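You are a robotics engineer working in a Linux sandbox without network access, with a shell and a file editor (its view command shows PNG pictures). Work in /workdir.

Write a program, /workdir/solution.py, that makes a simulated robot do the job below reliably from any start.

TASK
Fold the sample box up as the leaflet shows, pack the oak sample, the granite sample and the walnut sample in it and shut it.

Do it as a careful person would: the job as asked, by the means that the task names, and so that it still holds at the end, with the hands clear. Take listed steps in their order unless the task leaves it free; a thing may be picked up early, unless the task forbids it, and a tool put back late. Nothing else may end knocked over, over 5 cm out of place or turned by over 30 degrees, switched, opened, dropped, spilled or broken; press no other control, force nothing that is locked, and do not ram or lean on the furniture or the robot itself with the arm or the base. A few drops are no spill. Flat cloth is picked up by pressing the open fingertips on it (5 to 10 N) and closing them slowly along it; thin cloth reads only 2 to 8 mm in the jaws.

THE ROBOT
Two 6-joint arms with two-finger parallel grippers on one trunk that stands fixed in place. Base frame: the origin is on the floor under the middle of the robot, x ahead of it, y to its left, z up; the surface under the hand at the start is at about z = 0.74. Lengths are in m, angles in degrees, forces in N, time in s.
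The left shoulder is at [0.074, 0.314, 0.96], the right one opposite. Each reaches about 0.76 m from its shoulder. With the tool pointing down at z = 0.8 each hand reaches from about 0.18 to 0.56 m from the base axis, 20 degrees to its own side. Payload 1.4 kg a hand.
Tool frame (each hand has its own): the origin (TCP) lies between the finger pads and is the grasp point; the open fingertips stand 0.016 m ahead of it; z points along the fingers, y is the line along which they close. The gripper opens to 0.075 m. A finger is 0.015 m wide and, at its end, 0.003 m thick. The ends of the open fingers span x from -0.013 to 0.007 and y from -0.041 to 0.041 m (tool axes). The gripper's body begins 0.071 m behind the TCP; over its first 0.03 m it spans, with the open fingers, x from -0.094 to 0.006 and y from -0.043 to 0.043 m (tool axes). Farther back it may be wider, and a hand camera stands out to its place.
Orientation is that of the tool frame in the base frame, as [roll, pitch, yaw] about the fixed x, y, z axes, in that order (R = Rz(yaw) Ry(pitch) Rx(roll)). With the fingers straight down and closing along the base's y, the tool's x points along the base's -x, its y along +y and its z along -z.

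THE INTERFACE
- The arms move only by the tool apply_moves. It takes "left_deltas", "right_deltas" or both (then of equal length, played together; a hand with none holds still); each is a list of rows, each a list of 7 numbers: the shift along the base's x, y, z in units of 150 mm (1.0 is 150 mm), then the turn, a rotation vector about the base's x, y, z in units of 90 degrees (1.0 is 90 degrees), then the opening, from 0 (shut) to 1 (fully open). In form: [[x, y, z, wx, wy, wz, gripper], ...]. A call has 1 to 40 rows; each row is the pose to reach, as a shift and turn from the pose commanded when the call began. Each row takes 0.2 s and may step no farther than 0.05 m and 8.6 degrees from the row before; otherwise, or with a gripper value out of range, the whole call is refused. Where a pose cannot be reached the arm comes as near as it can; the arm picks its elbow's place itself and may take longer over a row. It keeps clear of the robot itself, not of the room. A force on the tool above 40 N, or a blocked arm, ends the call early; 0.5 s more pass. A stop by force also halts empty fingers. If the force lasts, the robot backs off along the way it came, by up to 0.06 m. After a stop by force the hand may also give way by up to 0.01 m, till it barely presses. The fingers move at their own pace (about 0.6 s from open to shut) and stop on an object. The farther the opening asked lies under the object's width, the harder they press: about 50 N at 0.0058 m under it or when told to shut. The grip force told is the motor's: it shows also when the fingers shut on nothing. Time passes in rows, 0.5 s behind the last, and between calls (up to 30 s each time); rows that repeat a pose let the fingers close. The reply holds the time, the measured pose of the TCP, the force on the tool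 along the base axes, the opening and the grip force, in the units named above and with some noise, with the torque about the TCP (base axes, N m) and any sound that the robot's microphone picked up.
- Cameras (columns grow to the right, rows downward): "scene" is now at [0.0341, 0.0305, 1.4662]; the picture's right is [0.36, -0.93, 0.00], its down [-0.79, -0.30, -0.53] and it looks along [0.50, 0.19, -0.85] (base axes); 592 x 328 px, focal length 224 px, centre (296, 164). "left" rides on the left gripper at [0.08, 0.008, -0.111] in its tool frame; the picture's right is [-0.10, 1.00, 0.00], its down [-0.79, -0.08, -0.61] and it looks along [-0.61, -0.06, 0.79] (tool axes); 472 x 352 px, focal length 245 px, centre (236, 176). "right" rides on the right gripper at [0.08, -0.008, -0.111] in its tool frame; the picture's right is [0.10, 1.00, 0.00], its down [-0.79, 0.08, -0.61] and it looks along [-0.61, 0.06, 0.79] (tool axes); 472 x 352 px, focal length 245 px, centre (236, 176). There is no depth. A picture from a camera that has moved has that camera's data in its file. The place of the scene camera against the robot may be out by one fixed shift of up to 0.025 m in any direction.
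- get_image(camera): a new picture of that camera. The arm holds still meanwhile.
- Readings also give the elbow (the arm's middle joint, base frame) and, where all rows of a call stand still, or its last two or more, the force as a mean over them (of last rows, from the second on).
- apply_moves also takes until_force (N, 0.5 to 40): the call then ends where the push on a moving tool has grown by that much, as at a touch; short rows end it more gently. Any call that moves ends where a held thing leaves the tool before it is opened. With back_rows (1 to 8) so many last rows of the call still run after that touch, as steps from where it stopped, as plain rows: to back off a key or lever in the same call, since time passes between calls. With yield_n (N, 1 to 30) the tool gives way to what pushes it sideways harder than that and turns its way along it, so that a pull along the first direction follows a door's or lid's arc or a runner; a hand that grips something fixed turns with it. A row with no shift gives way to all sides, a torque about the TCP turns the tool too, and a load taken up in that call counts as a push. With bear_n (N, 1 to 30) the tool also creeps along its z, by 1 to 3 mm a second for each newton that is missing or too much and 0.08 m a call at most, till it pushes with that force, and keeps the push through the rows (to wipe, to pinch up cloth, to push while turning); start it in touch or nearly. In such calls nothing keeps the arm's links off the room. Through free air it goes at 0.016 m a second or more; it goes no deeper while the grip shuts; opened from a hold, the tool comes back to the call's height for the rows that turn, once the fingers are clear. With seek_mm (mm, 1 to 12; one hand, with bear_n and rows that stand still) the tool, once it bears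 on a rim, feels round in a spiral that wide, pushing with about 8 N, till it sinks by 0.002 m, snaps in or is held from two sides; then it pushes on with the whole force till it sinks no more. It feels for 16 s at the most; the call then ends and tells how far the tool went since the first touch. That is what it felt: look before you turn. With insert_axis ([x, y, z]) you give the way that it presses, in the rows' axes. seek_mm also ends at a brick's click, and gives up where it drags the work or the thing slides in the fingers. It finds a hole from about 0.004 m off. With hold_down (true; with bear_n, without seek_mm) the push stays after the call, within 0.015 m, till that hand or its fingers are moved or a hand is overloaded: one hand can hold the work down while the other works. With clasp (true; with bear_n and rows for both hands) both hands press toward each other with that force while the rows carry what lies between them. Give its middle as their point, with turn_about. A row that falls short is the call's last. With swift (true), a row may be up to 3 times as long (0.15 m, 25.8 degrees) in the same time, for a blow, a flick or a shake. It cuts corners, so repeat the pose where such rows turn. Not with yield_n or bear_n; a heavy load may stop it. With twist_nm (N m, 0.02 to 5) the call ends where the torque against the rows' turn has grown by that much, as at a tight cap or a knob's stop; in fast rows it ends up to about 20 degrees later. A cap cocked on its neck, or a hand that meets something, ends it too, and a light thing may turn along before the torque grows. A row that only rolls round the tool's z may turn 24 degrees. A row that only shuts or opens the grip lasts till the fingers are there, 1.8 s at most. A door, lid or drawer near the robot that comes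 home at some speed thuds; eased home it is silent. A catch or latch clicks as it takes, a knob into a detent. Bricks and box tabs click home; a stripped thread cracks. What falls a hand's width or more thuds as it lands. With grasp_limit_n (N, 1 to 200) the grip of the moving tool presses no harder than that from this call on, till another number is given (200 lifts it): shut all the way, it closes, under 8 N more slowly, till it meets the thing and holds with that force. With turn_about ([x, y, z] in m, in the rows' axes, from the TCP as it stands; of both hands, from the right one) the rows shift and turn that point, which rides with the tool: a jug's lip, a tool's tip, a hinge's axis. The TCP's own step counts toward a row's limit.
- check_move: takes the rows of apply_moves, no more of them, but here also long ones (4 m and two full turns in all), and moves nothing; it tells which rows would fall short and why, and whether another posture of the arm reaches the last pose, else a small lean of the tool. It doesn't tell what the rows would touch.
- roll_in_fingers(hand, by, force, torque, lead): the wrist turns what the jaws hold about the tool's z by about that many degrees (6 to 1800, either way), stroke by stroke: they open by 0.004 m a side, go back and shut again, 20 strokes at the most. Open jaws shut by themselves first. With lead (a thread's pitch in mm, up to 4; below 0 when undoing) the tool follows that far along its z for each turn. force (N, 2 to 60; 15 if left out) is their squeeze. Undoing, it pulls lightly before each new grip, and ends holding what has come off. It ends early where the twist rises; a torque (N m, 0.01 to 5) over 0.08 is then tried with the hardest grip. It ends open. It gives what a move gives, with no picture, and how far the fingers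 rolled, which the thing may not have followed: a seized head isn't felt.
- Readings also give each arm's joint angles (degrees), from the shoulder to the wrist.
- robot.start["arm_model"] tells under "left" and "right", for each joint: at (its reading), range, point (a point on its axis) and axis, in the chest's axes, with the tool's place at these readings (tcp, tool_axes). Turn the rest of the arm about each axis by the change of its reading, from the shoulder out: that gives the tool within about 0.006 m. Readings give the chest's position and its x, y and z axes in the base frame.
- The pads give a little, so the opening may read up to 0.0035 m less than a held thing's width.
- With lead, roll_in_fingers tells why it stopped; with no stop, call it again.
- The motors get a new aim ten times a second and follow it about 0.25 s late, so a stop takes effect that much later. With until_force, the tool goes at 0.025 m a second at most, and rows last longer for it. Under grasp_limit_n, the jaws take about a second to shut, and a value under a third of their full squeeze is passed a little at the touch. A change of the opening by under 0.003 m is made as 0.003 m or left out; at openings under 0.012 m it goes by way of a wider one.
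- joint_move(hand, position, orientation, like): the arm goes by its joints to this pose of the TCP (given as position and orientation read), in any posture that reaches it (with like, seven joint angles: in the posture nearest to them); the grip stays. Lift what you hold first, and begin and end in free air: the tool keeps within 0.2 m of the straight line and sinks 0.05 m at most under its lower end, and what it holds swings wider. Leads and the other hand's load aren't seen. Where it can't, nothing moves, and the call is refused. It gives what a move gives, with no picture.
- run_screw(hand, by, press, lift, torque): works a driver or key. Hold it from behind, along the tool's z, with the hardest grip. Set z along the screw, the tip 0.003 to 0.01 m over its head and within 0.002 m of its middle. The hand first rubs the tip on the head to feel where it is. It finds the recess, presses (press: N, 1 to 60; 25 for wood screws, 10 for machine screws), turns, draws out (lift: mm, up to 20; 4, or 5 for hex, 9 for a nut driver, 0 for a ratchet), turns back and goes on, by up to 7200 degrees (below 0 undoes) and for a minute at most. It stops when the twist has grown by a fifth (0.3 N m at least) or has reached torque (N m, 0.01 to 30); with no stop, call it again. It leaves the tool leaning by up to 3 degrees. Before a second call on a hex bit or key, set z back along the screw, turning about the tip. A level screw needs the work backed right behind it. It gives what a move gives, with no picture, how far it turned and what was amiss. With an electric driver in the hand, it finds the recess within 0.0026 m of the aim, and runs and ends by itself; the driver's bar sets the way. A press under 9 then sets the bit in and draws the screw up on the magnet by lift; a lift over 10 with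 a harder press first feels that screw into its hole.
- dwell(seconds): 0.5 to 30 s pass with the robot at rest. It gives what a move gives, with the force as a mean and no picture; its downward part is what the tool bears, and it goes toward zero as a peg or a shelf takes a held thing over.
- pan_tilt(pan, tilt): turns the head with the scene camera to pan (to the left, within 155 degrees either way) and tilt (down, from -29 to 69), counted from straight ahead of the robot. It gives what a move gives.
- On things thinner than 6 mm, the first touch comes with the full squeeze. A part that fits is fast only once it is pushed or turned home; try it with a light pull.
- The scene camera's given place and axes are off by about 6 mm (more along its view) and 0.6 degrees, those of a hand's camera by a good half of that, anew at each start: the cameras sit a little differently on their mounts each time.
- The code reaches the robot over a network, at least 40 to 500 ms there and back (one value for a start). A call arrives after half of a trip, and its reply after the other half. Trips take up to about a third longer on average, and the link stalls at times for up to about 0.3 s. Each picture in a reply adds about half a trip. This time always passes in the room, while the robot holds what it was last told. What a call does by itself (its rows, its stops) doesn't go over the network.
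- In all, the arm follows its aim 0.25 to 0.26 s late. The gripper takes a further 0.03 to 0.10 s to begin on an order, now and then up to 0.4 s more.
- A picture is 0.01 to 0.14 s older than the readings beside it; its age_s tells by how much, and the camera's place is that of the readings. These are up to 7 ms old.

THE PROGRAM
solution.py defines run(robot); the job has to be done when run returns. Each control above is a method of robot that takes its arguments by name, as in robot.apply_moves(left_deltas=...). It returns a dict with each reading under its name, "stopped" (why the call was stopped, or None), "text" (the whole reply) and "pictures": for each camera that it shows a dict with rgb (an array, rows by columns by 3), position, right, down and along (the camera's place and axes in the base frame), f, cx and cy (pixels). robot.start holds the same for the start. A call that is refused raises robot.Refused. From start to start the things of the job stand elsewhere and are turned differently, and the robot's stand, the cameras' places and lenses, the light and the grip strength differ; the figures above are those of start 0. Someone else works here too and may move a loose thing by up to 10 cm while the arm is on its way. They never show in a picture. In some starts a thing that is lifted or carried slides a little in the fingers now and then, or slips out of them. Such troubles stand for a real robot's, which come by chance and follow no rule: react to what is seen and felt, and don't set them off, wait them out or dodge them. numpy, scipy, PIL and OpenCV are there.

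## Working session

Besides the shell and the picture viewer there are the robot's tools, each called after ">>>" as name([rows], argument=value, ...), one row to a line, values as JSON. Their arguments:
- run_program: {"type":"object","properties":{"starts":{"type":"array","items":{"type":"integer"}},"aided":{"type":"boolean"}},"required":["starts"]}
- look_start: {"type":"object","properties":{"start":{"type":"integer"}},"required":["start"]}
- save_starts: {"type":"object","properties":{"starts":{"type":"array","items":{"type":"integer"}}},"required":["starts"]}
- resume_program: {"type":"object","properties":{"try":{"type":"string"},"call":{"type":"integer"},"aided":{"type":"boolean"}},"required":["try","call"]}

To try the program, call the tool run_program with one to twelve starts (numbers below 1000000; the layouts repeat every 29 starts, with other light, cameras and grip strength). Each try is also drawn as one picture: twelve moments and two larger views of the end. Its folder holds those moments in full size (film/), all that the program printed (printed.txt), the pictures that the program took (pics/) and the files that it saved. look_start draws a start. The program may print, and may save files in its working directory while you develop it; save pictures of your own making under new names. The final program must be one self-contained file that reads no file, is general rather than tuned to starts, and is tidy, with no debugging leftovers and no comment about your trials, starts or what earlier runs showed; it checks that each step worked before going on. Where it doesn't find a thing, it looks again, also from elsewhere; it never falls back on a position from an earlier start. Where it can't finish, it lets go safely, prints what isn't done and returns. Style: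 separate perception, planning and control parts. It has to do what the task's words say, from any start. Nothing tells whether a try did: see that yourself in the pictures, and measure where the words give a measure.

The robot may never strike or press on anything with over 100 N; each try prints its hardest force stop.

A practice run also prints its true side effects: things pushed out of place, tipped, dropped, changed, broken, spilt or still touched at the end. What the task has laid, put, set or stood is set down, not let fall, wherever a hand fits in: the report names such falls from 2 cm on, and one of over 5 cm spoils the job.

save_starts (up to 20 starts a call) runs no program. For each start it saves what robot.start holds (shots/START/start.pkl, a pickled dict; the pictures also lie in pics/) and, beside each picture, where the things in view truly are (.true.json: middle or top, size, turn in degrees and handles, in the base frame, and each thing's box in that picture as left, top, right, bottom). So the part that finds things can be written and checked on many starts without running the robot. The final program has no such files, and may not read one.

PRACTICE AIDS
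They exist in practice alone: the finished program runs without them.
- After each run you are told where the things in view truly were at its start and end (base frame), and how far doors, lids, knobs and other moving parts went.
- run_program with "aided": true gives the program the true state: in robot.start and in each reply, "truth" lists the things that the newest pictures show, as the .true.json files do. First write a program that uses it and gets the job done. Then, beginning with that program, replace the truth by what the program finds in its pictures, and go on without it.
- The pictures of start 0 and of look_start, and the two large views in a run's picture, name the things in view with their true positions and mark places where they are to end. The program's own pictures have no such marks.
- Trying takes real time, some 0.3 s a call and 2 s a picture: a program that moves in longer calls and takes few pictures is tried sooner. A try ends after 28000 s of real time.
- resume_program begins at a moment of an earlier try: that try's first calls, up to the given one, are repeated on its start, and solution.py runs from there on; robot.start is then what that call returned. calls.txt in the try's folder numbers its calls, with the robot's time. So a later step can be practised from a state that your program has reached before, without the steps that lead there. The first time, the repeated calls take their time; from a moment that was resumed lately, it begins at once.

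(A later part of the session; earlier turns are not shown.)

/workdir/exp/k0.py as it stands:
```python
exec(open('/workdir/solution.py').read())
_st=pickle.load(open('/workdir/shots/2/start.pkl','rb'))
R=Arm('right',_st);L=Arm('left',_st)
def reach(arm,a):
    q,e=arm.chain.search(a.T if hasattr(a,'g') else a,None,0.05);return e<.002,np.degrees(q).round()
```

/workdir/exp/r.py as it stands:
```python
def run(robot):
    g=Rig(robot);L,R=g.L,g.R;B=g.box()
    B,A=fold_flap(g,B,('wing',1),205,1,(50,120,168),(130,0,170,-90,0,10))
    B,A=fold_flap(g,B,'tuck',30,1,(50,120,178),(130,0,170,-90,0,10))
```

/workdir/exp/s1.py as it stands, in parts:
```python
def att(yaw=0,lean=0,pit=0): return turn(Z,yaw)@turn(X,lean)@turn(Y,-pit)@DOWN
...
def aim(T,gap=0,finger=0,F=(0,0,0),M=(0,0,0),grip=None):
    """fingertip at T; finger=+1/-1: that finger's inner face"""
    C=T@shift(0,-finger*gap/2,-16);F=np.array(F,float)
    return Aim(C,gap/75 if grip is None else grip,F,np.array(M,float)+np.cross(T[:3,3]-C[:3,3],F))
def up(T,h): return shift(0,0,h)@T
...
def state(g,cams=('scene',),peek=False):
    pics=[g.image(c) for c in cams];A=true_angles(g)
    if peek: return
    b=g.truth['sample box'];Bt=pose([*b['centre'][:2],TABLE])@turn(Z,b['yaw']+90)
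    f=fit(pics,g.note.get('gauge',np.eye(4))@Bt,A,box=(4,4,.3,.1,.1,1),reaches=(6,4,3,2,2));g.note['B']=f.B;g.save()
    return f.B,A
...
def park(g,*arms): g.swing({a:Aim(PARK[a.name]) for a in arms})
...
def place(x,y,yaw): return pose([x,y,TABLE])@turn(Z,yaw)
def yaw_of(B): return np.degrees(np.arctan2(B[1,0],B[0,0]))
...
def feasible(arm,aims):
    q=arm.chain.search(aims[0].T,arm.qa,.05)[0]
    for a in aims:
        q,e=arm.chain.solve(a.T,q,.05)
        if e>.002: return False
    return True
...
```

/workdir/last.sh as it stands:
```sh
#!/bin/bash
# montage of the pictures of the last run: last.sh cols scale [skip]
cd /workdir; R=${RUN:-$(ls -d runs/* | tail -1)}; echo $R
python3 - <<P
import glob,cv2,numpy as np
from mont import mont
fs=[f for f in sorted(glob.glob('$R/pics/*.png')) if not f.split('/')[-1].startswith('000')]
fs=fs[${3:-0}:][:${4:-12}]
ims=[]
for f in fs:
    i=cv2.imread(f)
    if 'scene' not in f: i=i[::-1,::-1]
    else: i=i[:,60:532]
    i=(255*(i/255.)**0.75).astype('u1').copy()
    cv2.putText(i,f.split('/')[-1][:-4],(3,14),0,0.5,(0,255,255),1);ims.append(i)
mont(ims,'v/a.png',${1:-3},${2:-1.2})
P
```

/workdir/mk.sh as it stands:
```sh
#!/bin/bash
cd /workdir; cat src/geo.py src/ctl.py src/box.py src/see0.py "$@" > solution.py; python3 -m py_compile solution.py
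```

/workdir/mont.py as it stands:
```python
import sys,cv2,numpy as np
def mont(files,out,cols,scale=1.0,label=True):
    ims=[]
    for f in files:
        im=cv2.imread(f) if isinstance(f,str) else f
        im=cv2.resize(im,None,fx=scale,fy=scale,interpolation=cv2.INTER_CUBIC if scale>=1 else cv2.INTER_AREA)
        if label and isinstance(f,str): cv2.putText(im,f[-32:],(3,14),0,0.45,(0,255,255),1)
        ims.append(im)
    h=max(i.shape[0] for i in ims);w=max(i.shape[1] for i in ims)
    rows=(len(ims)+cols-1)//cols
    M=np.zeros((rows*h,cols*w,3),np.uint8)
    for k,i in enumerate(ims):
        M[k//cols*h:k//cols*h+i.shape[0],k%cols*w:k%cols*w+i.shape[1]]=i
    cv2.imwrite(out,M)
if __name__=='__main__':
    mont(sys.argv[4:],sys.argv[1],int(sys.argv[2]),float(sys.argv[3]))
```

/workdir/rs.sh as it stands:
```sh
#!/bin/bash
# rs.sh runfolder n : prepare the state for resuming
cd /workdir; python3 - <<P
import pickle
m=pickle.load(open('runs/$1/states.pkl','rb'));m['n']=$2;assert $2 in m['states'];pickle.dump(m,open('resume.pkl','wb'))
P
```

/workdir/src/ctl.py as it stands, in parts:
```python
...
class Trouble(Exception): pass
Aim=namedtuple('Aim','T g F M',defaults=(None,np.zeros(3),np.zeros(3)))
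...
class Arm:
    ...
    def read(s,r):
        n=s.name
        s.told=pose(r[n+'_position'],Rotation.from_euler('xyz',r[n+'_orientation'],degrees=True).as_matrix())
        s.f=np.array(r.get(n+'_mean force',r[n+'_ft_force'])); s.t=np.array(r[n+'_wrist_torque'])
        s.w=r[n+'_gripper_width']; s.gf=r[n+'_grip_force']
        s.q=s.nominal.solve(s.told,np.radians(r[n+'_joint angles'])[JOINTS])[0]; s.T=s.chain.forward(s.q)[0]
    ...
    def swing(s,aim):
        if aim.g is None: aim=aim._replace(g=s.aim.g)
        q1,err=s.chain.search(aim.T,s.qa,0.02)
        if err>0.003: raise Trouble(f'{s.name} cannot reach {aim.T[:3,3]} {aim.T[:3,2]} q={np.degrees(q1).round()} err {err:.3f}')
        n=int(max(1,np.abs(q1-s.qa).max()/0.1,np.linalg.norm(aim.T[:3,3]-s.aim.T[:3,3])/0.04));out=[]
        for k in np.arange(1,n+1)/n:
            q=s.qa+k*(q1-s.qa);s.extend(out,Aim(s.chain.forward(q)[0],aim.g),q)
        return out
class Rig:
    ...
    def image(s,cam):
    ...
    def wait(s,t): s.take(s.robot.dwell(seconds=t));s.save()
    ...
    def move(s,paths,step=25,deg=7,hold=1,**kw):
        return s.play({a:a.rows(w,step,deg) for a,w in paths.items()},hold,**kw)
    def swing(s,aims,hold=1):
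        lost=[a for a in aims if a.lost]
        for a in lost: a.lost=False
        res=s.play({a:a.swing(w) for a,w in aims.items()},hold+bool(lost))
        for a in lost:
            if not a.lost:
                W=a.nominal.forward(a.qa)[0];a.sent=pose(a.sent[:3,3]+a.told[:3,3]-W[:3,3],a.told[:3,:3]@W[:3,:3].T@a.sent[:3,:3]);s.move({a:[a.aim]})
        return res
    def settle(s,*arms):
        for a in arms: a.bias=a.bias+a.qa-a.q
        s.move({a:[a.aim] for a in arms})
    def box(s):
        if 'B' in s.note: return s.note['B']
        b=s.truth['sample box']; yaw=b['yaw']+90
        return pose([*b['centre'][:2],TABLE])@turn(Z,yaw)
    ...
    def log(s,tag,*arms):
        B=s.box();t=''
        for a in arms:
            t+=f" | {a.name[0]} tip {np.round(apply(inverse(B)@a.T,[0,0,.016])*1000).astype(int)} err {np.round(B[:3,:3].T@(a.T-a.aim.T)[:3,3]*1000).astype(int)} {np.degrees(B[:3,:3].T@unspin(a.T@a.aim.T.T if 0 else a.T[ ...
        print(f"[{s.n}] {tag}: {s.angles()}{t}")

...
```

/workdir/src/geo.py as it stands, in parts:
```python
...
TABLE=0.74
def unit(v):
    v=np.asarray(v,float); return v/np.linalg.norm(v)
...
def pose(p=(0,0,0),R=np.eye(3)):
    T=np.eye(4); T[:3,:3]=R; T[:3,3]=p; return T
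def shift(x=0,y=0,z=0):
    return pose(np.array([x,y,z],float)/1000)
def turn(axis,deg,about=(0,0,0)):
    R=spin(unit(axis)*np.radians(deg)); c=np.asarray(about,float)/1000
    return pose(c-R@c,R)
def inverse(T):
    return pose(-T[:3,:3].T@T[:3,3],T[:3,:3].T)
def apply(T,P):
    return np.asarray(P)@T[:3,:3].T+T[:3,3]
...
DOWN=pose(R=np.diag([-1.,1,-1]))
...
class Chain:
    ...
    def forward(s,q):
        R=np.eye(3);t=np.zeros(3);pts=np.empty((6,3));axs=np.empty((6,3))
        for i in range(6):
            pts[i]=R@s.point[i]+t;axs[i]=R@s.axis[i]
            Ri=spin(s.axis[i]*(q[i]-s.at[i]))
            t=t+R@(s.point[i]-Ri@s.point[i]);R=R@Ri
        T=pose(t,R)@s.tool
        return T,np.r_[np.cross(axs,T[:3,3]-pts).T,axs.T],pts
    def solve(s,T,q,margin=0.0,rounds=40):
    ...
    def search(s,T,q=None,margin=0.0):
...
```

>>> resume_program(try="058_start2", call=243, aided=true)

```text
start 2: the program ran to its end; ended at 721 s after 66 calls; force stops 0; side effects: none; picture: runs/059_start2/film.png
truly, at the start (base frame, m): sample box middle [0.454, -0.297, 0.741], turned -126.0 degrees; oak sample middle [0.657, 0.135, 0.758], turned -178.0 degrees; sample box inside top [0.456, -0.298, 0.743], turned -126.0 degrees; granite sample middle [0.661, 0.029, 0.758], turned -178.0 degrees; walnut sample middle [0.665, -0.077, 0.758], turned -178.0 degrees; orange work t-shirt middle [0.437, 0.073, 0.751], its own corners (two of the hem, then the upper outer ends) [[0.392, 0.23, 0.749], [0.484, 0.23, 0.75], [0.537, 0.128, 0.75], [0.336, 0.128, 0.75]], the middle of its top edge [0.437, 0.256, 0.742], 28% lying open; sample box inner wall middle [0.328, -0.204, 0.741], turned to -0.0 degrees (shut 90.0, open 0.0); sample box wall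 top middle [0.35, -0.22, 0.741], turned to -0.0 degrees (shut 90.0, open 0.0); sample box front wall middle [0.373, -0.236, 0.741], turned to -0.0 degrees (shut 90.0, open 0.0); sample box right front ear middle [0.297, -0.337, 0.741], turned to -0.0 degrees (shut 90.0, open 0.0); sample box left front ear middle [0.447, -0.134, 0.741], turned to -0.0 degrees (shut 90.0, open 0.0); sample box right side middle [0.379, -0.398, 0.741], turned to 0.0 degrees (shut 90.0, open 0.0); sample box left side middle [0.529, -0.195, 0.741], turned to 0.0 degrees (shut 90.0, open 0.0); sample box back wall middle [0.536, -0.357, 0.741], turned to -0.0 degrees (shut 90.0, open 0.0); sample box right back ear middle [0.461, -0.458, 0.741], turned to 0.0 degrees (shut 90.0, open 0.0); sample box left back ear middle [0.61, -0.255, 0.741], turned to 0.0 degrees (shut 90.0, open 0.0)
truly, at the end (base frame, m): sample box middle [0.348, -0.431, 0.742], turned 2.0 degrees; oak sample middle [0.657, 0.135, 0.758], turned -178.0 degrees; sample box inside top [0.348, -0.429, 0.743], turned 2.0 degrees; granite sample middle [0.661, 0.029, 0.758], turned -178.0 degrees; walnut sample middle [0.665, -0.077, 0.758], turned -178.0 degrees; sample box right back ear middle [0.419, -0.355, 0.765], turned to 88.5 degrees (shut 90.0, open 0.0); sample box back wall middle [0.345, -0.33, 0.742], turned to -0.0 degrees (shut 90.0, open 0.0); sample box left back ear middle [0.273, -0.359, 0.765], turned to 89.0 degrees (shut 90.0, open 0.0); sample box lid middle [0.342, -0.234, 0.741], turned to 0.0 degrees (shut 90.0, open 0.0); sample box right lid wing middle [0.439, -0.228, 0.76], turned to 92.1 degrees (shut 90.0, open 0.0); sample box left lid wing middle [0.246, -0.233, 0.76], turned to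 92.7 degrees (shut 90.0, open 0.0); sample box lid flap middle [0.341, -0.167, 0.761], turned to 103.6 degrees (shut 90.0, open 0.0); sample box right side middle [0.449, -0.428, 0.766], turned to 91.1 degrees (shut 90.0, open 0.0); sample box left side middle [0.247, -0.434, 0.766], turned to 91.5 degrees (shut 90.0, open 0.0); sample box wall top middle [0.35, -0.504, 0.79], turned to 93.3 degrees (shut 90.0, open 0.0); sample box inner wall middle [0.35, -0.501, 0.766], turned to 85.9 degrees (shut 90.0, open 0.0)
truly, parts that move: sample box inner wall turns from 90 (shut) to 0 (open) degrees: -0 at the start, -0 to 85.9 on the way, 85.9 at the end; sample box wall top turns from 90 (shut) to 0 (open) degrees: -0 at the start, -0 to 93.3 on the way, 93.3 at the end; sample box front wall turns from 90 (shut) to 0 (open) degrees: -0 at the start, -0 to 89.4 on the way, 89.4 at the end; sample box right front ear turns from 90 (shut) to 0 (open) degrees: -0 at the start, -0 to -0 on the way, -0 at the end; sample box left front ear turns from 90 (shut) to 0 (open) degrees: -0 at the start, -0 to -0 on the way, -0 at the end; sample box right side turns from 90 (shut) to 0 (open) degrees: 0 at the start, 0 to 91.1 on the way, 91.1 at the end; sample box left side turns from 90 (shut) to 0 (open) degrees: 0 at the start, 0 to 91.6 on the way, 91.5 at the end; sample box back wall turns from 90 (shut) to 0 (open) degrees: -0 at the start, -0.1 to -0 on the way, -0 at the end
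[204 105   4] err [0 0 0] [0 0 0] F [-1  3 13] w75
[259] lifted 92 0.1: box [0.347, -0.428, 0.742] 92.0 t0 LLW=108 | r tip [203  84  13] err [-1  0 -4] [0 0 1] F [ 2  4 22] w35
[261] closed 0.1: box [0.347, -0.428, 0.742] 92.0 t0 LLW=122 | r tip [204  79  11] err [-1  4  0] [0 1 1] F [ 3  5 24] w26
[265] pass: box [0.347, -0.428, 0.741] 92.0 t0 LLW=65
[268] landed: box [0.348, -0.428, 0.742] 92.0 t0 LLW=61 | r tip [208  90  15] err [3 3 0] [ 1 -1  0] F [-1  0 29] w75
[269] squeezed 0.1: box [0.348, -0.428, 0.742] 92.0 t0 LLW=88 | r tip [208  80  12] err [ 2 -5 -2] [-1  0  0] F [-1  6 23] w58
[271] lifted 83 0.1: box [0.348, -0.428, 0.742] 92.0 t0 LLW=106 | r tip [207  74  13] err [ 2 -6 -3] [-1 -1  0] F [ 0  8 22] w49
[273] closed 0.0: box [0.348, -0.428, 0.742] 92.0 t0 LLW=172 | r tip [207  55   6] err [ 2  0 -1] [0 0 1] F [ 0  6 22] w8
[276] pass: box [0.348, -0.428, 0.742] 92.0 t0 LLW=93
[279] landed: box [0.348, -0.428, 0.742] 92.0 t0  | r tip [277  34   2] err [-1  3  1] [ 1 -1  0] F [-4  0 30] w74
[280] squeezed 15.2: box [0.348, -0.427, 0.742] 92.0 t0  | r tip [272  35   1] err [-3  5  0] [1 0 0] F [ 5  0 28] w71
[282] lifted 50 9.0: box [0.348, -0.427, 0.742] 92.0 t0 LF=51 | r tip [268  34  18] err [ 0  4 -1] [ 1 -1  0] F [ 5  0 24] w59
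[285] pass: box [0.348, -0.428, 0.741] 92.0 t0 LF=23
[288] landed: box [0.348, -0.428, 0.742] 92.0 t0  | r tip [275  31   3] err [0 1 0] [0 0 0] F [ 0  1 31] w75
[289] squeezed 15.7: box [0.348, -0.428, 0.742] 92.0 t0 LF=25 | r tip [269  33   3] err [-3  3  0] [1 0 0] F [ 6  1 29] w69
[291] lifted 92 0.1: box [0.348, -0.429, 0.742] 92.0 t0 LF=104 | r tip [253  31  14] err [-4  1 -3] [ 0 -1  0] F [ 5  0 22] w36
[293] closed 0.2: box [0.348, -0.429, 0.742] 92.0 t0 LF=119 | r tip [249  31  11] err [ 1  1 -1] [ 0 -1  0] F [ 7  1 23] w26
[296] pass: box [0.348, -0.43, 0.741] 92.0 t0 LF=63
[299] landed: box [0.348, -0.43, 0.742] 92.0 t0  | r tip [260  33  14] err [ 0  3 -1] [0 0 0] F [-1  1 30] w74
[300] squeezed 0.0: box [0.348, -0.43, 0.742] 92.0 t0 LF=78 | r tip [252  34  11] err [-6  4 -2] [1 1 0] F [ 4  0 27] w61
[302] lifted 86 0.1: box [0.348, -0.43, 0.742] 92.0 t0 LF=103 | r tip [245  33  13] err [-6  3 -4] [0 2 1] F [ 5  0 26] w48
[304] closed 13.3: box [0.348, -0.431, 0.742] 92.0 t0 LF=172 | r tip [227  32   6] err [3 2 1] [ 1 -1  1] F [ 4  0 23] w4
[306] waited: box [0.348, -0.431, 0.742] 92.0 t0  | r tip [227  32   6] err [2 2 1] [ 1 -1  0] F [ 2 -1 23] w4
[309] pass: box [0.348, -0.431, 0.742] 92.0 t0 LF=104
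```

```bash
cd /workdir && cat >> exp/s2.py <<'E'
def wall_grip(s,u,z,pit,cam):
    """on a side wall; pit: body toward the front; cam=-1: camera toward the front"""
    return shift(u,s*101.5,z)@turn(Y,-pit)@turn(Z,90+90*cam)@DOWN
def tipped(B,a): return B@turn(Y,a,(76.5,0,1.5))
E
./mk.sh exp/s1.py exp/s2.py exp/r.py; python3 - <<'E'
exec(open('/workdir/exp/k0.py').read())
for s in (1,-1):
 for cam in (1,-1):
  for pit in (30,40):
    G=wall_grip(s,0,18,pit,cam);out=[]
    for y in (-.43,-.28):
      B=place(.35,y,90)
      out+=[reach(R,aim(tipped(B,a)@G)) for a in (0,90)]
    print(s,cam,pit,G[:3,0].round(1),[(int(o),q.astype(int).tolist()) for o,q in out])
E
```

```text
1 1 30 [ 0.9 -0.   0.5] [(1, [-54, 41, 114, 50, 73, 32]), (0, [27, 19, 138, 62, 140, 115]), (1, [-30, 27, 144, 26, 64, 56]), (0, [52, 38, 108, 85, 123, 115])]
1 1 40 [ 0.8 -0.   0.6] [(1, [-56, 51, 105, 59, 69, 27]), (0, [21, 9, 142, 53, 135, 115]), (1, [-35, 36, 138, 32, 58, 48]), (0, [49, 29, 115, 78, 120, 115])]
1 -1 30 [-0.9  0.  -0.5] [(0, [-43, 24, 130, 48, 69, -115]), (1, [37, 42, 130, 54, 134, -33]), (1, [-10, 8, 152, 26, 60, -101]), (1, [57, 57, 95, 83, 118, -18])]
1 -1 40 [-0.8  0.  -0.6] [(0, [-48, 32, 122, 58, 64, -115]), (1, [35, 31, 136, 48, 129, -43]), (1, [-19, 15, 148, 32, 52, -114]), (1, [56, 48, 102, 75, 115, -23])]
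-1 1 30 [ 0.9 -0.   0.5] [(1, [-33, 66, 62, 70, 65, 53]), (0, [14, 47, 86, 70, 147, 115]), (1, [-16, 51, 93, 45, 61, 72]), (0, [33, 71, 41, 85, 141, 115])]
-1 1 40 [ 0.8 -0.   0.6] [(1, [-36, 77, 47, 83, 59, 47]), (1, [11, 41, 91, 61, 139, 106]), (1, [-18, 57, 88, 50, 52, 66]), (0, [30, 58, 60, 85, 132, 115])]
-1 -1 30 [-0.9  0.  -0.5] [(0, [-25, 51, 80, 63, 63, -115]), (1, [20, 62, 79, 70, 144, -54]), (1, [-5, 41, 99, 43, 60, -96]), (0, [37, 90, 17, 85, 135, -36])]
-1 -1 40 [-0.8  0.  -0.6] [(0, [-28, 58, 70, 73, 56, -115]), (1, [19, 54, 85, 62, 137, -62]), (1, [-9, 44, 96, 47, 51, -102]), (0, [36, 79, 35, 85, 129, -42])]
```

```bash
cd /workdir && python3 - <<'E'
exec(open('/workdir/exp/k0.py').read())
def ok(Ts):
    q,e=R.chain.search(Ts[0],None,.05);m=0
    for T in Ts:
        q,e=R.chain.solve(T,q,.05)
        if e>.002: return '.'
    return 'X'
for s in (1,-1):
  for pit in (35,45):
    G=wall_grip(s,-10,18,pit,-1)
    for x,y in ((.35,-.43),(.39,-.43),(.35,-.28),(.39,-.28)):
      print(s,pit,x,y,'start',''.join(ok([aim(place(x,y,yaw)@G).T]) for yaw in range(50,131,10)),'end',''.join(ok([aim(tipped(place(x,y,yaw),90)@G).T]) for yaw in range(50,131,10)))
    for x,y in ((.35,-.2),(.39,-.2),(.35,-.05),(.39,-.05)): print('   pack',x,y,''.join(ok([aim(place(x,y,yaw)@G).T]) for yaw in range(50,131,10)))
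E
```

```text
1 35 0.35 -0.43 start XX....... end .XXXXXX..
1 35 0.39 -0.43 start XXX...... end ..XXXXX..
1 35 0.35 -0.28 start XXXXX.... end ....XXXXX
1 35 0.39 -0.28 start XXXXX.... end ....XXXXX
   pack 0.35 -0.2 XXXXXX...
   pack 0.39 -0.2 XXXXXX...
   pack 0.35 -0.05 XXXXXXXXX
   pack 0.39 -0.05 XXXXXXXXX
1 45 0.35 -0.43 start X........ end XXXXXXX..
1 45 0.39 -0.43 start XX....... end .XXXXXX..
1 45 0.35 -0.28 start .XXX..... end ...XXXXXX
1 45 0.39 -0.28 start XXXX..... end ...XXXXXX
   pack 0.35 -0.2 ..XXXX...
   pack 0.39 -0.2 XXXXXX...
   pack 0.35 -0.05 XXXXXXXX.
   pack 0.39 -0.05 XXXXXXXX.
-1 35 0.35 -0.43 start XXXX..... end ...XXXXXX
-1 35 0.39 -0.43 start XXXX..... end ....XXXXX
-1 35 0.35 -0.28 start XXXXXX... end ......XXX
-1 35 0.39 -0.28 start XXXXXX... end ......XXX
   pack 0.35 -0.2 XXXXXXXX.
   pack 0.39 -0.2 XXXXXXXX.
   pack 0.35 -0.05 XXXXXXXXX
   pack 0.39 -0.05 XXXXXXXX.
-1 45 0.35 -0.43 start XXX...... end ...XXXXXX
-1 45 0.39 -0.43 start XXX...... end ...XXXXXX
-1 45 0.35 -0.28 start XXXXX.... end .....XXXX
-1 45 0.39 -0.28 start XXXXXX... end ......XXX
   pack 0.35 -0.2 XXXXXXX..
   pack 0.39 -0.2 XXXXXXX..
   pack 0.35 -0.05 XXXXXXXXX
   pack 0.39 -0.05 XXXXXXXX.
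```

```bash
cd /workdir && cat >> exp/s2.py <<'E'
def tip_back(g,B,goal,wait=25):
    R=g.R;G=wall_grip(-1,-10,16,35,-1);f=np.interp
    for d0,d1 in sorted(((a,b) for a in (0,5,10,15,20) for b in (0,10,20,30,40)),key=lambda d:2*d[0]+d[1]):
        B0=B@turn(Z,-d0,(-10,-101.5,0))
        P=lambda a,k=1:aim(tipped(B0@turn(Z,(d0+d1)*a/90,(76.5,0,0)),a)@G,0,F=-3*k*Z,M=.3*k*B0[:3,1]*min(a/20,1))
        way=[P(a) for a in range(0,93,4)]
        back=[P(a,f(a,[45,90],[0,1])) for a in range(88,11,-4)]
        over=[aim(up(tipped(goal,6)@G,12)),aim(goal@G,0,F=-2*Z)]
        if feasible(R,[aim(up(B0@G,70))]+way+back+over): break
    else: raise Trouble('no reach to tip')
    print(d0,d1)
    g.swing({R:aim(up(B0@G,70),40)});g.move({R:[aim(B0@G,40)]});g.move({R:[aim(B0@G,x) for x in (30,20,10,0)]},hold=4);state(g,peek=1);g.log('took',R)
    g.move({R:way},hold=2);state(g,peek=1);g.log('tipped',R)
    g.wait(wait)
    g.move({R:back});state(g,peek=1);g.log('back',R)
    g.move({R:over},step=15,hold=2);state(g,peek=1);g.log('there',R)
    g.move({R:[aim(goal@G,30)]},hold=3);g.move({R:[aim(up(goal@G@shift(0,0,-30),50),30)]})
    g.note['B']=goal
E
cat > exp/r.py <<'E'
def run(robot):
    g=Rig(robot);L,R=g.L,g.R;B=g.box()
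    tip_back(g,B,place(.35,-.205,90));park(g,R);state(g);g.log('end')
E
./mk.sh exp/s1.py exp/s2.py exp/r.py && ./rs.sh 059_start2 309
```

```text
(no output)
```

>>> resume_program(try="059_start2", call=309, aided=true)

```text
start 2: the program ran to its end; ended at 782 s after 15 calls; force stops 0; side effects: none; picture: runs/060_start2/film.png
truly, at the start (base frame, m): sample box middle [0.454, -0.297, 0.741], turned -126.0 degrees; oak sample middle [0.657, 0.135, 0.758], turned -178.0 degrees; sample box inside top [0.456, -0.298, 0.743], turned -126.0 degrees; granite sample middle [0.661, 0.029, 0.758], turned -178.0 degrees; walnut sample middle [0.665, -0.077, 0.758], turned -178.0 degrees; orange work t-shirt middle [0.437, 0.073, 0.751], its own corners (two of the hem, then the upper outer ends) [[0.392, 0.23, 0.749], [0.484, 0.23, 0.75], [0.537, 0.128, 0.75], [0.336, 0.128, 0.75]], the middle of its top edge [0.437, 0.256, 0.742], 28% lying open; sample box inner wall middle [0.328, -0.204, 0.741], turned to -0.0 degrees (shut 90.0, open 0.0); sample box wall top middle [0.35, -0.22, 0.741], turned to -0.0 degrees (shut 90.0, open 0.0); sample box front wall middle [0.373, -0.236, 0.741], turned to -0.0 degrees (shut 90.0, open 0.0); sample box right front ear middle [0.297, -0.337, 0.741], turned to -0.0 degrees (shut 90.0, open 0.0); sample box left front ear middle [0.447, -0.134, 0.741], turned to -0.0 degrees (shut 90.0, open 0.0); sample box right side middle [0.379, -0.398, 0.741], turned to 0.0 degrees (shut 90.0, open 0.0); sample box left side middle [0.529, -0.195, 0.741], turned to 0.0 degrees (shut 90.0, open 0.0); sample box back wall middle [0.536, -0.357, 0.741], turned to -0.0 degrees (shut 90.0, open 0.0); sample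 box right back ear middle [0.461, -0.458, 0.741], turned to 0.0 degrees (shut 90.0, open 0.0); sample box left back ear middle [0.61, -0.255, 0.741], turned to 0.0 degrees (shut 90.0, open 0.0)
truly, at the end (base frame, m): sample box middle [0.343, -0.208, 0.741], turned 0.0 degrees; oak sample middle [0.657, 0.135, 0.758], turned -178.0 degrees; sample box inside top [0.343, -0.207, 0.743], turned 0.0 degrees; granite sample middle [0.661, 0.029, 0.758], turned -178.0 degrees; walnut sample middle [0.665, -0.077, 0.758], turned -178.0 degrees; sample box wall top middle [0.343, -0.282, 0.79], turned to 93.2 degrees (shut 90.0, open 0.0); sample box front wall middle [0.343, -0.285, 0.766], turned to 89.4 degrees (shut 90.0, open 0.0); sample box inner wall middle [0.343, -0.278, 0.766], turned to 85.9 degrees (shut 90.0, open 0.0); sample box lid flap middle [0.342, -0.001, 0.877], turned to 103.3 degrees (shut 90.0, open 0.0); sample box left side middle [0.242, -0.209, 0.766], turned to 91.5 degrees (shut 90.0, open 0.0); orange work t-shirt middle [0.437, 0.072, 0.751], its own corners (two of the hem, then the upper outer ends) [[0.392, 0.23, 0.749], [0.483, 0.23, 0.75], [0.537, 0.128, 0.75], [0.336, 0.128, 0.75]], the middle of its top edge [0.437, 0.256, 0.742], 28% lying open; sample box left lid wing middle [0.246, -0.05, 0.835], turned to 92.4 degrees (shut 90.0, open 0.0); sample box right side middle [0.444, -0.208, 0.766], turned to 90.6 degrees (shut 90.0, open 0.0); sample box lid middle [0.342, -0.04, 0.819], turned to -0.3 degrees (shut 90.0, open 0.0); sample box left back ear middle [0.269, -0.135, 0.765], turned to 88.3 degrees (shut 90.0, open 0.0); sample box right lid wing middle [0.438, -0.049, 0.835], turned to 91.7 degrees (shut 90.0, open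 0.0)
truly, parts that move: sample box inner wall turns from 90 (shut) to 0 (open) degrees: -0 at the start, -0 to 85.9 on the way, 85.9 at the end; sample box wall top turns from 90 (shut) to 0 (open) degrees: -0 at the start, -0 to 93.3 on the way, 93.2 at the end; sample box front wall turns from 90 (shut) to 0 (open) degrees: -0 at the start, -0 to 89.4 on the way, 89.4 at the end; sample box right front ear turns from 90 (shut) to 0 (open) degrees: -0 at the start, -0 to -0 on the way, -0 at the end; sample box left front ear turns from 90 (shut) to 0 (open) degrees: -0 at the start, -0 to -0 on the way, -0 at the end; sample box right side turns from 90 (shut) to 0 (open) degrees: 0 at the start, 0 to 91.1 on the way, 90.6 at the end; sample box left side turns from 90 (shut) to 0 (open) degrees: 0 at the start, 0 to 91.5 on the way, 91.5 at the end; sample box back wall turns from 90 (shut) to 0 (open) degrees: -0 at the start, -0.3 to 90.5 on the way, 40.3 at the end
10 0
[313] took: box [0.353, -0.413, 0.743] 82.0 t1 IW=86 WT=93 FW=89 RS=91 LS=92 RBE=88 LBE=88 RLW=92 LLW=92 | r tip [ -6 -99  14] err [ 3  2 -2] [ 0 -1  0] F [2 3 1] w2
[315] tipped: box [0.366, -0.335, 0.821] 91.0 t93 BW=90 RBE=90 LBE=90 L=3 LF=103 | r tip [ 108 -119   91] err [-2 -1  3] [1 1 0] F [-5  6  4] w2
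[318] back: box [0.358, -0.415, 0.758] 84.0 t12 BW=41 RBE=88 LBE=88 L=-0 | r tip [  -3 -105   32] err [ 0  0 -2] [0 0 1] F [2 5 0] w2
[320] there: box [0.343, -0.209, 0.743] 90.0 t1  | r tip [213 -99  14] err [ 1  2 -2] [0 0 0] F [ 0 -1  4] w2
[324] end: box [0.343, -0.208, 0.741] 90.0 t0
```

```bash
cd /workdir && ./last.sh 3 1.0 0 6
```

```text
runs/060_start2
```

View /workdir/v/a.png

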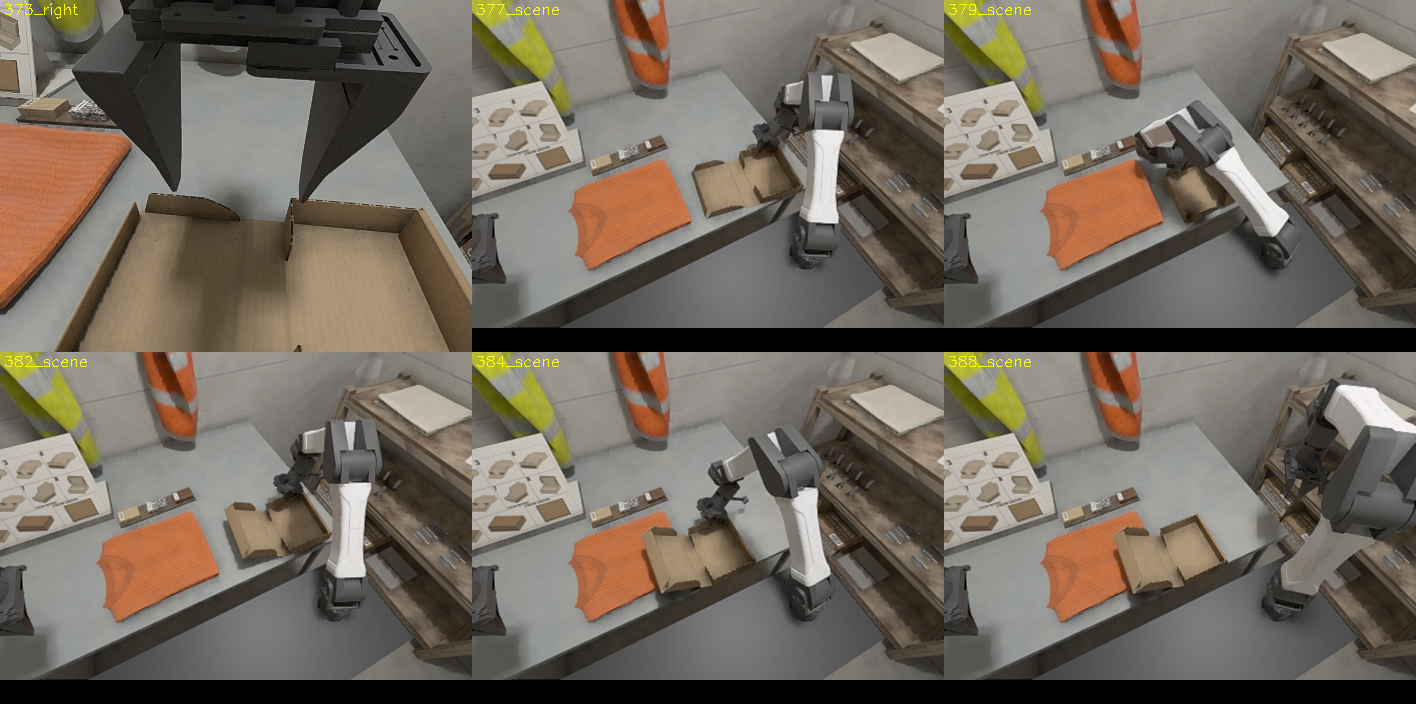

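```bash
cd /workdir && cat exp/lay.py exp/k2.py | head -60; python3 exp/lay.py | cut -c1-200
```

```text
import json,glob,numpy as np
LAY={}
for n in range(29):
    T={}
    for f in glob.glob(f'/workdir/shots/{n}/**/*.true.json',recursive=True):
        j=json.load(open(f));j=j if isinstance(j,list) else j.get('things',j)
        for t in j: T[t['name']]=t
    sh=[t for k,t in T.items() if 'shirt' in k];S=[T[k+' sample'] for k in ('oak','granite','walnut') if k+' sample' in T]
    c=T['granite sample']['centre'];a=np.radians((T['granite sample']['yaw']+90)%180-90);d=np.array([-np.sin(a),np.cos(a)])
    end=np.array(c[:2])-.15*d;b=T['sample box']
    LAY[n]=dict(shirt=sh[0]['centre'] if sh else None,end=end,mid=c[:2],box=b['centre'][:2],yaw=b['yaw']+90,byaw=np.degrees(a))
if __name__=='__main__':
    for n,l in LAY.items(): print(n,'shirt',l['shirt'] and l['shirt'][:2],'board end',l['end'].round(2),round(l['byaw']),'box',np.round(l['box'],2),l['yaw'])
exec(open('/workdir/exp/k0.py').read())
import json,glob,itertools
print(np.degrees(R.chain.range).round(),R.chain.point.round(3))
def things(n):
    T={}
    for f in glob.glob(f'/workdir/shots/{n}/pics/*.true.json'):
        for t in json.load(open(f))['things']: T[t['name']]=t
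    return T
def wrist_ok(arm,T,lim=.5): return np.linalg.norm(apply(T,[0,0,0])-T[:3,2]*.24-arm.chain.point[1])<.6
if __name__=='__main__':
  opts=sorted(itertools.product((0,10,20,30),(0,10,20,30,35),(0,6,12)),key=lambda o:o[0]/12+o[1]/15+o[2]/6)
  for n in range(29):
    T=things(n);row=[]
    for name in ('oak','granite','walnut'):
        t=T.get(name+' sample')
        if not t: row.append(name[0]+' unseen');continue
        y0=(t['yaw']+90)%180-90;res=''
        for arm,sg in ((L,-1),(R,1)):
            for b,p,l in opts:
                H=pose([*t['centre'][:2],.752])@att(y0+sg*(90-b),-sg*l*-1,p)
                if H[0,2]<0 and l: H=pose([*t['centre'][:2],.752])@att(y0+sg*(90-b),-sg*l,p)
                q,e=arm.chain.search(aim(H).T,None,.05)
                if e<.001 and abs(q[2]-arm.chain.range[2,0])>0.25: res+=f' {arm.name[0].upper()}{b}/{p}/{l}';break
        row.append(f"{name[0]} {t['centre'][0]:.2f},{t['centre'][1]:.2f}"+res)
    print(n,' | '.join(row))
0 shirt [0.387, 0.223] board end [0.57 0.13] -5 box [ 0.41 -0.08] -7.0
1 shirt [0.437, 0.073] board end [ 0.68 -0.12] 0 box [ 0.47 -0.3 ] -12.0
2 shirt [0.437, 0.073] board end [ 0.67 -0.12] 2 box [ 0.45 -0.3 ] -36.0
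3 shirt [0.337, 0.173] board end [ 0.54 -0.03] -2 box [ 0.44 -0.26] -20.0
4 shirt [0.387, 0.173] board end [ 0.59 -0.02] 2 box [ 0.46 -0.2 ] 10.0
5 shirt None board end [ 0.53 -0.17] -1 box [ 0.34 -0.36] 10.0
6 shirt [0.387, 0.173] board end [0.57 0.02] 0 box [ 0.4  -0.19] -25.0
7 shirt None board end [ 0.66 -0.11] 1 box [ 0.42 -0.23] -24.0
8 shirt [0.337, 0.173] board end [0.55 0.02] 3 box [ 0.41 -0.18] -18.0
9 shirt None board end [ 0.63 -0.03] 18 box [ 0.32 -0.21] -7.0
10 shirt [0.337, 0.223] board end [0.56 0.03] -7 box [ 0.4  -0.21] -25.0
11 shirt [0.337, 0.073] board end [ 0.53 -0.11] -2 box [ 0.44 -0.33] 9.0
12 shirt [0.337, 0.173] board end [ 0.55 -0.03] -2 box [ 0.45 -0.27] -19.0
13 shirt [0.337, 0.073] board end [ 0.58 -0.13] 6 box [ 0.4  -0.34] 9.0
14 shirt None board end [ 0.54 -0.12] -10 box [ 0.37 -0.26] -22.0
15 shirt [0.337, 0.123] board end [ 0.59 -0.07] 8 box [ 0.41 -0.22] -8.0
16 shirt [0.387, 0.073] board end [ 0.57 -0.08] 0 box [ 0.46 -0.27] -19.0
17 shirt [0.437, 0.223] board end [0.62 0.03] -2 box [ 0.45 -0.13] -30.0
18 shirt [0.387, 0.173] board end [0.6  0.01] 6 box [ 0.49 -0.2 ] -35.0
19 shirt None board end [ 0.55 -0.12] -3 box [ 0.31 -0.26] -17.0
20 shirt None board end [ 0.57 -0.04] -1 box [ 0.42 -0.23] -19.0
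21 shirt [0.337, 0.073] board end [ 0.53 -0.06] 1 box [ 0.44 -0.37] -23.0
22 shirt [0.337, 0.223] board end [0.54 0.03] -12 box [ 0.4 -0.2] -37.0
23 shirt None board end [ 0.54 -0.07] -1 box [ 0.45 -0.28] 1.0
24 shirt None board end [ 0.58 -0.03] 1 box [ 0.38 -0.15] -29.0
25 shirt None board end [ 0.56 -0.07] -2 box [ 0.43 -0.27] 6.0
26 shirt [0.337, 0.123] board end [ 0.62 -0.07] 10 box [ 0.4  -0.27] -2.0
27 shirt [0.337, 0.173] board end [ 0.59 -0.03] 0 box [ 0.41 -0.26] -11.0
28 shirt None board end [ 0.53 -0.01] 1 box [ 0.45 -0.28] 2.0
```

```bash
cd /workdir && cat > exp/k3.py <<'E'
exec(open('/workdir/exp/k0.py').read())
import json,glob,itertools,collections
def things(n):
    T={}
    for f in glob.glob(f'/workdir/shots/{n}/pics/*.true.json'):
        for t in json.load(open(f))['things']: T[t['name']]=t
    return T
E
python3 - <<'E'
exec(open('/workdir/exp/k3.py').read())
c=collections.Counter(k for n in range(29) for k in things(n) if 'sample box' not in k);print(c)
print(R.chain.point.round(3),R.chain.tool.round(3))
q=R.chain.at;T,_,P=R.chain.forward(q);Wt=apply(inverse(T),P);print(Wt.round(3))
for n in range(29):
    T=things(n);row=[]
    for name in ('oak','granite','walnut'):
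        t=T.get(name+' sample')
        if not t: row.append('unseen');continue
        y0=(t['yaw']+90)%180-90;res=''
        for arm in (L,R):
            d=np.array(t['centre'][:2])-arm.chain.point[0][:2];D=np.linalg.norm(d);az=np.degrees(np.arctan2(d[1],d[0]));psi=90-abs((az-y0+90)%180-90)
            reach=lambda psi:.508+.151*np.cos(np.radians(psi))+.044*np.sin(np.radians(psi))
            res+=f' {arm.name[0]}{D*1000:.0f}/{psi:.0f}:{(reach(psi)-D)*1000:+.0f}' if D<.72 else ''
        row.append(f"{t['centre'][0]:.2f},{t['centre'][1]:.2f}"+res)
    print(n,' | '.join(row))
E
```

```text
Counter({'oak sample': 29, 'granite sample': 29, 'walnut sample': 29, 'orange work t-shirt': 19, 'sample board': 3})
[[ 0.06  -0.3    0.919]
 [ 0.08  -0.296  0.96 ]
 [ 0.11  -0.29   1.222]
 [ 0.357 -0.239  1.235]
 [ 0.396 -0.231  1.161]
 [ 0.358 -0.239  1.126]] [[-1.    -0.001  0.     0.314]
 [-0.001  1.     0.007 -0.238]
 [-0.001  0.007 -1.     0.995]
 [ 0.     0.     0.     1.   ]]
[[ 0.254 -0.062  0.075]
 [ 0.234 -0.058  0.034]
 [ 0.203 -0.05  -0.228]
 [-0.044  0.001 -0.24 ]
 [-0.083  0.008 -0.166]
 [-0.044  0.    -0.131]]
0 0.59,0.39 l542/76:+46 | 0.59,0.28 l526/87:+34 | 0.58,0.17 l532/81:+42 r702/42:-53
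1 0.68,0.13 l641/75:-51 | 0.68,0.03 l678/66:-69 r700/62:-83 | 0.68,-0.08 r658/71:-58
2 0.66,0.14 l619/73:-24 | 0.66,0.03 l659/64:-45 r685/63:-70 | 0.67,-0.08 l713/56:-84 r645/72:-48
3 0.55,0.23 l498/84:+70 | 0.55,0.12 l520/72:+76 r645/47:-3 | 0.54,0.01 l561/62:+57 r578/55:+53
4 0.58,0.24 l523/81:+51 | 0.58,0.13 l548/70:+52 r680/52:-45 | 0.59,0.03 l593/61:+27 r621/60:+1
5 0.53,0.08 l516/66:+93 r606/50:+33 | 0.53,-0.02 l568/56:+60 r544/58:+80 | 0.53,-0.13 l633/48:+8 r498/69:+106
6 0.57,0.27 l509/87:+52 | 0.57,0.17 l526/75:+63 r690/48:-48 | 0.57,0.06 l563/65:+49 r624/55:+7
7 0.65,0.15 l610/74:-20 | 0.65,0.04 l648/65:-37 r685/61:-65 | 0.66,-0.07 l699/57:-73 r640/70:-38
8 0.53,0.28 l472/84:+95 | 0.54,0.17 l495/72:+102 r670/49:-29 | 0.54,0.06 l538/61:+81 r606/56:+23
9 0.61,0.02 l620/45:+26 r637/78:-54 | 0.58,0.12 l550/53:+85 r666/69:-63 | 0.55,0.22 l493/62:+124 r710/61:-91
10 0.59,0.28 l533/85:+31 | 0.58,0.17 l536/83:+33 r704/41:-53 | 0.57,0.07 l558/73:+37 r628/47:+15
11 0.53,-0.06 l595/54:+37 r527/61:+92 | 0.53,0.04 l539/63:+75 r585/52:+51 | 0.54,0.15 l500/74:+91 r654/45:-8
12 0.56,0.23 l505/84:+63 | 0.56,0.12 l528/72:+68 r651/48:-9 | 0.55,0.01 l570/62:+48 r586/55:+44
13 0.56,0.13 l528/65:+84 r658/55:-27 | 0.57,0.02 l580/55:+50 r602/64:+12 | 0.58,-0.08 l645/48:-2 r563/73:+31
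14 0.59,0.13 l551/82:+20 r682/40:-31 | 0.57,0.03 l576/72:+21 r605/47:+38 | 0.55,-0.07 l617/63:-0 r539/55:+91
15 0.56,0.19 l511/69:+91 r697/54:-64 | 0.57,0.08 l558/59:+65 r640/61:-21 | 0.59,-0.02 l619/50:+19 r596/70:+4
16 0.57,0.18 l524/76:+63 r697/47:-54 | 0.57,0.07 l559/66:+51 r630/54:+2 | 0.57,-0.04 l611/57:+16 r575/63:+41
17 0.63,0.29 l566/89:-12 | 0.62,0.18 l574/80:+3 | 0.62,0.08 l602/70:-1 r674/54:-42
18 0.57,0.26 l513/80:+65 | 0.58,0.16 l541/69:+62 r696/55:-65 | 0.59,0.05 l587/59:+36 r639/62:-23
19 0.56,0.14 l528/75:+61 r668/46:-23 | 0.56,0.03 l564/65:+48 r598/53:+35 | 0.55,-0.07 l616/56:+13 r541/62:+76
20 0.57,0.22 l518/82:+54 | 0.57,0.11 l543/71:+56 r657/50:-18 | 0.57,0.01 l586/61:+34 r594/58:+32
21 0.53,0.19 l482/76:+105 r682/45:-36 | 0.53,0.09 l517/65:+95 r611/52:+25 | 0.53,-0.02 l571/55:+60 r552/60:+70
22 0.60,0.28 l537/80:+40 | 0.58,0.18 l530/88:+26 r702/35:-45 | 0.56,0.07 l545/77:+39 r619/41:+31
23 0.54,0.18 l495/77:+89 r680/44:-33 | 0.54,0.07 l529/66:+81 r608/51:+29 | 0.54,-0.03 l581/56:+47 r549/60:+74
24 0.58,0.23 l522/81:+52 | 0.58,0.12 l549/70:+52 r671/52:-35 | 0.58,0.02 l592/61:+28 r610/60:+12
25 0.56,0.18 l517/79:+63 r699/44:-52 | 0.56,0.08 l548/68:+57 r628/51:+10 | 0.56,-0.03 l595/59:+29 r567/59:+56
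26 0.57,0.19 l523/68:+83 r706/56:-78 | 0.59,0.08 l572/58:+54 r653/64:-39 | 0.61,-0.02 l634/49:+6 r612/73:-18
27 0.59,0.23 l534/82:+38 | 0.59,0.12 l559/72:+39 r678/51:-42 | 0.59,0.02 l601/62:+16 r619/59:+5
28 0.53,0.25 l469/83:+102 r719/41:-69 | 0.53,0.14 l494/70:+107 r644/48:-2 | 0.53,0.04 l538/60:+84 r577/55:+53
```

```bash
cd /workdir && cat > exp/s3.py <<'E'
import itertools
def wrap(a): return (a+180)%360-180
def bearing(arm,p): return np.degrees(np.arctan2(*(p[:2]-arm.chain.point[0][:2])[::-1]))
def within(arm,T,slack=0):
    """quick test: is the wrist inside the arm's sphere"""
    w=apply(T,[-.044,0,-.24])-arm.chain.point[0]
    return np.hypot(np.hypot(*w[:2])-.02,w[2]-.041)<.512-slack
HAND=np.array([(x,y,z) for x,ys,z in ((97,(-29,29),-114),(111,(-29,29),-132),(12,(-55,55),-87),(-94,(-55,55),-87)) for y in ys])/1000
def grasps(arm,S):
    az=bearing(arm,S[:3,3]);y0=yaw_of(S)+90;y0+=180*(abs(wrap(az-y0))>90);side=np.sign(wrap(az-y0));out=[]
    for b,p,l,off in itertools.product((0,8,15,22,30),(0,10,20,27,34,40,45),(0,5,10),(0,10,20)):
        G=pose(S[:3,3])@turn(Z,y0)@shift(-off,0,2+25*np.sin(np.radians(l))/np.cos(np.radians(b))+7*np.sin(np.radians(p)))@att(side*b,side*l,p)
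        if within(arm,aim(G).T,.004) and apply(G,HAND)[:,2].min()>TABLE+(.034 if b<20 else .02):
            out.append((b/8+(abs(p-20)/20)**2+(l/6)**2+(off/14)**2,G,(b,p,l,off)))
    return sorted(out,key=lambda o:o[0])
def pick(g,arm,S):
    for cost,G,how in grasps(arm,S):
        over=pose(.025*unit((arm.chain.point[0]-G[:3,3])*[1,1,0]))@up(G,60)
        if feasible(arm,[aim(over),aim(up(G,25)),aim(G)]): break
    else: raise Trouble('no grasp')
    print(arm.name,how)
    g.swing({arm:aim(up(over,60),75)});g.move({arm:[aim(over,75),aim(up(G,28),75)]});g.settle(arm);g.image(arm.name)
    g.move({arm:[aim(G,75)]},step=8,hold=2);g.image(arm.name);g.log('down',arm)
    g.move({arm:[aim(G,x) for x in (70,65,60,55,50,45,40,0)]},hold=3,grasp_limit_n=200);g.image(arm.name);g.log('shut',arm)
    g.move({arm:[aim(up(G,15),0),aim(over,0)]},step=12);g.image(arm.name);g.log('up',arm);arm.bias=np.zeros(6)
    return how
def drops(arm,B,v,how):
    b,p0,l0,off=how;out=[]
    for yaw,p,l,u in itertools.product((0,180),(0,10,20,25,30,35),(-10,-5,0,5,10),(-12,0,12,24)):
        G=B@shift(u,v,3)@turn(Z,yaw)@shift(-off,0,2+25*np.sin(np.radians(l0))+7*np.sin(np.radians(p0)))@att(0,l,p)
        P=apply(inverse(B)@G,HAND)*1000
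        if within(arm,aim(G).T,.004) and (P[:,2]>np.where(P[:,0]>70,(P[:,0]-76)*.87+6,np.where(P[:,0]>-90,55,10))).all():
            out.append((((p-p0)/12)**2+(l/6)**2+((u-12)/15)**2,G,(yaw,p,l,u)))
    return sorted(out,key=lambda o:o[0])
def put(g,arm,B,v,how):
    for cost,G,w in drops(arm,B,v,how):
        over=pose(.02*unit((arm.chain.point[0]-G[:3,3])*[1,1,0]))@up(G,120)
        if feasible(arm,[aim(over),aim(up(G,60)),aim(G)]): break
    else: raise Trouble('no drop')
    print(arm.name,w)
    A=arm.aim.T;g.move({arm:[Aim(pose(.03*unit((arm.chain.point[0]-A[:3,3])*[1,1,0]))@up(A,60))]})
    g.swing({arm:aim(over,0)});g.move({arm:[aim(up(G,65),0)]});g.settle(arm);g.image(arm.name);g.log('over',arm)
    g.move({arm:[aim(up(G,15),0)]},step=10)
    g.move({arm:[aim(G,0),aim(G,0,F=-4*Z)]},step=5,hold=2,grasp_limit_n=20);g.image(arm.name);g.log('set',arm)
    g.move({arm:[aim(G,0),aim(G,58)]},hold=4,grasp_limit_n=200)
    g.move({arm:[aim(up(G,60),58),aim(over,58)]},step=15);g.image(arm.name);arm.bias=np.zeros(6)
def true_sample(g,name):
    t=g.truth[name+' sample'];return g.note['gauge']@pose([*t['centre'][:2],t['foot_top_z'][0]])@turn(Z,t['yaw'])
E
cat > exp/r.py <<'E'
def run(robot):
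    g=Rig(robot);L,R=g.L,g.R;B=g.box()
    for name,arm,v in (('oak',L,57),('granite',L,0),('walnut',R,-57)):
        how=pick(g,arm,true_sample(g,name));t=g.truth[name+' sample'];print(t['centre'],t['yaw'],t['tilt'],np.round(yaw_of(arm.T)))
        put(g,arm,B,v,how);park(g,arm);B,A=state(g);t=g.truth[name+' sample'];print(apply(inverse(B),t['centre']),t['yaw'],t['tilt']);g.log(name)
E
./mk.sh exp/s1.py exp/s2.py exp/s3.py exp/r.py && ./rs.sh 060_start2 324; python3 - <<'E'
exec(open('/workdir/exp/k3.py').read())
m=pickle.load(open('/workdir/resume.pkl','rb'));print(m['states'][324]['note']['gauge'][:3,3])
B=place(.343,-.208,90)
for name,arm,v in (('oak',L,57),('granite',L,0),('walnut',R,-57)):
    t=things(2)[name+' sample'];S=pose([*t['centre'][:2],.749])@turn(Z,t['yaw'])
    o=grasps(arm,S);print([(x[2],reach(arm,aim(x[1]))[0]) for x in o[:3]])
    if o: print([(x[2],reach(arm,aim(x[1]))) for x in drops(arm,B,v,o[0][2])[:2]])
E
```

```text
[0.007 0.004 0.   ]
[((22, 40, 5, 10), np.True_), ((22, 45, 5, 0), np.True_), ((30, 45, 0, 0), np.True_)]
[((180, 20, 0, 12), (np.True_, array([ 64.,  62.,  59.,  41.,  81., -25.]))), ((180, 20, 0, 0), (np.True_, array([ 65.,  65.,  53.,  44.,  82., -24.])))]
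[((30, 45, 5, 10), np.True_), ((22, 45, 10, 0), np.True_), ((22, 45, 10, 10), np.True_)]
[((180, 25, 0, 0), (np.True_, array([ 58.,  69.,  47.,  43.,  77., -29.]))), ((180, 20, 0, 12), (np.True_, array([ 59.,  72.,  38.,  52.,  80., -30.])))]
[((30, 45, 5, 0), np.True_), ((30, 45, 5, 10), np.True_), ((22, 45, 10, 0), np.True_)]
[((0, 35, 0, 12), (np.True_, array([  6.,  33., 117.,  26.,  55., -83.]))), ((0, 35, 0, 0), (np.True_, array([  4.,  33., 117.,  27.,  55., -85.])))]
```

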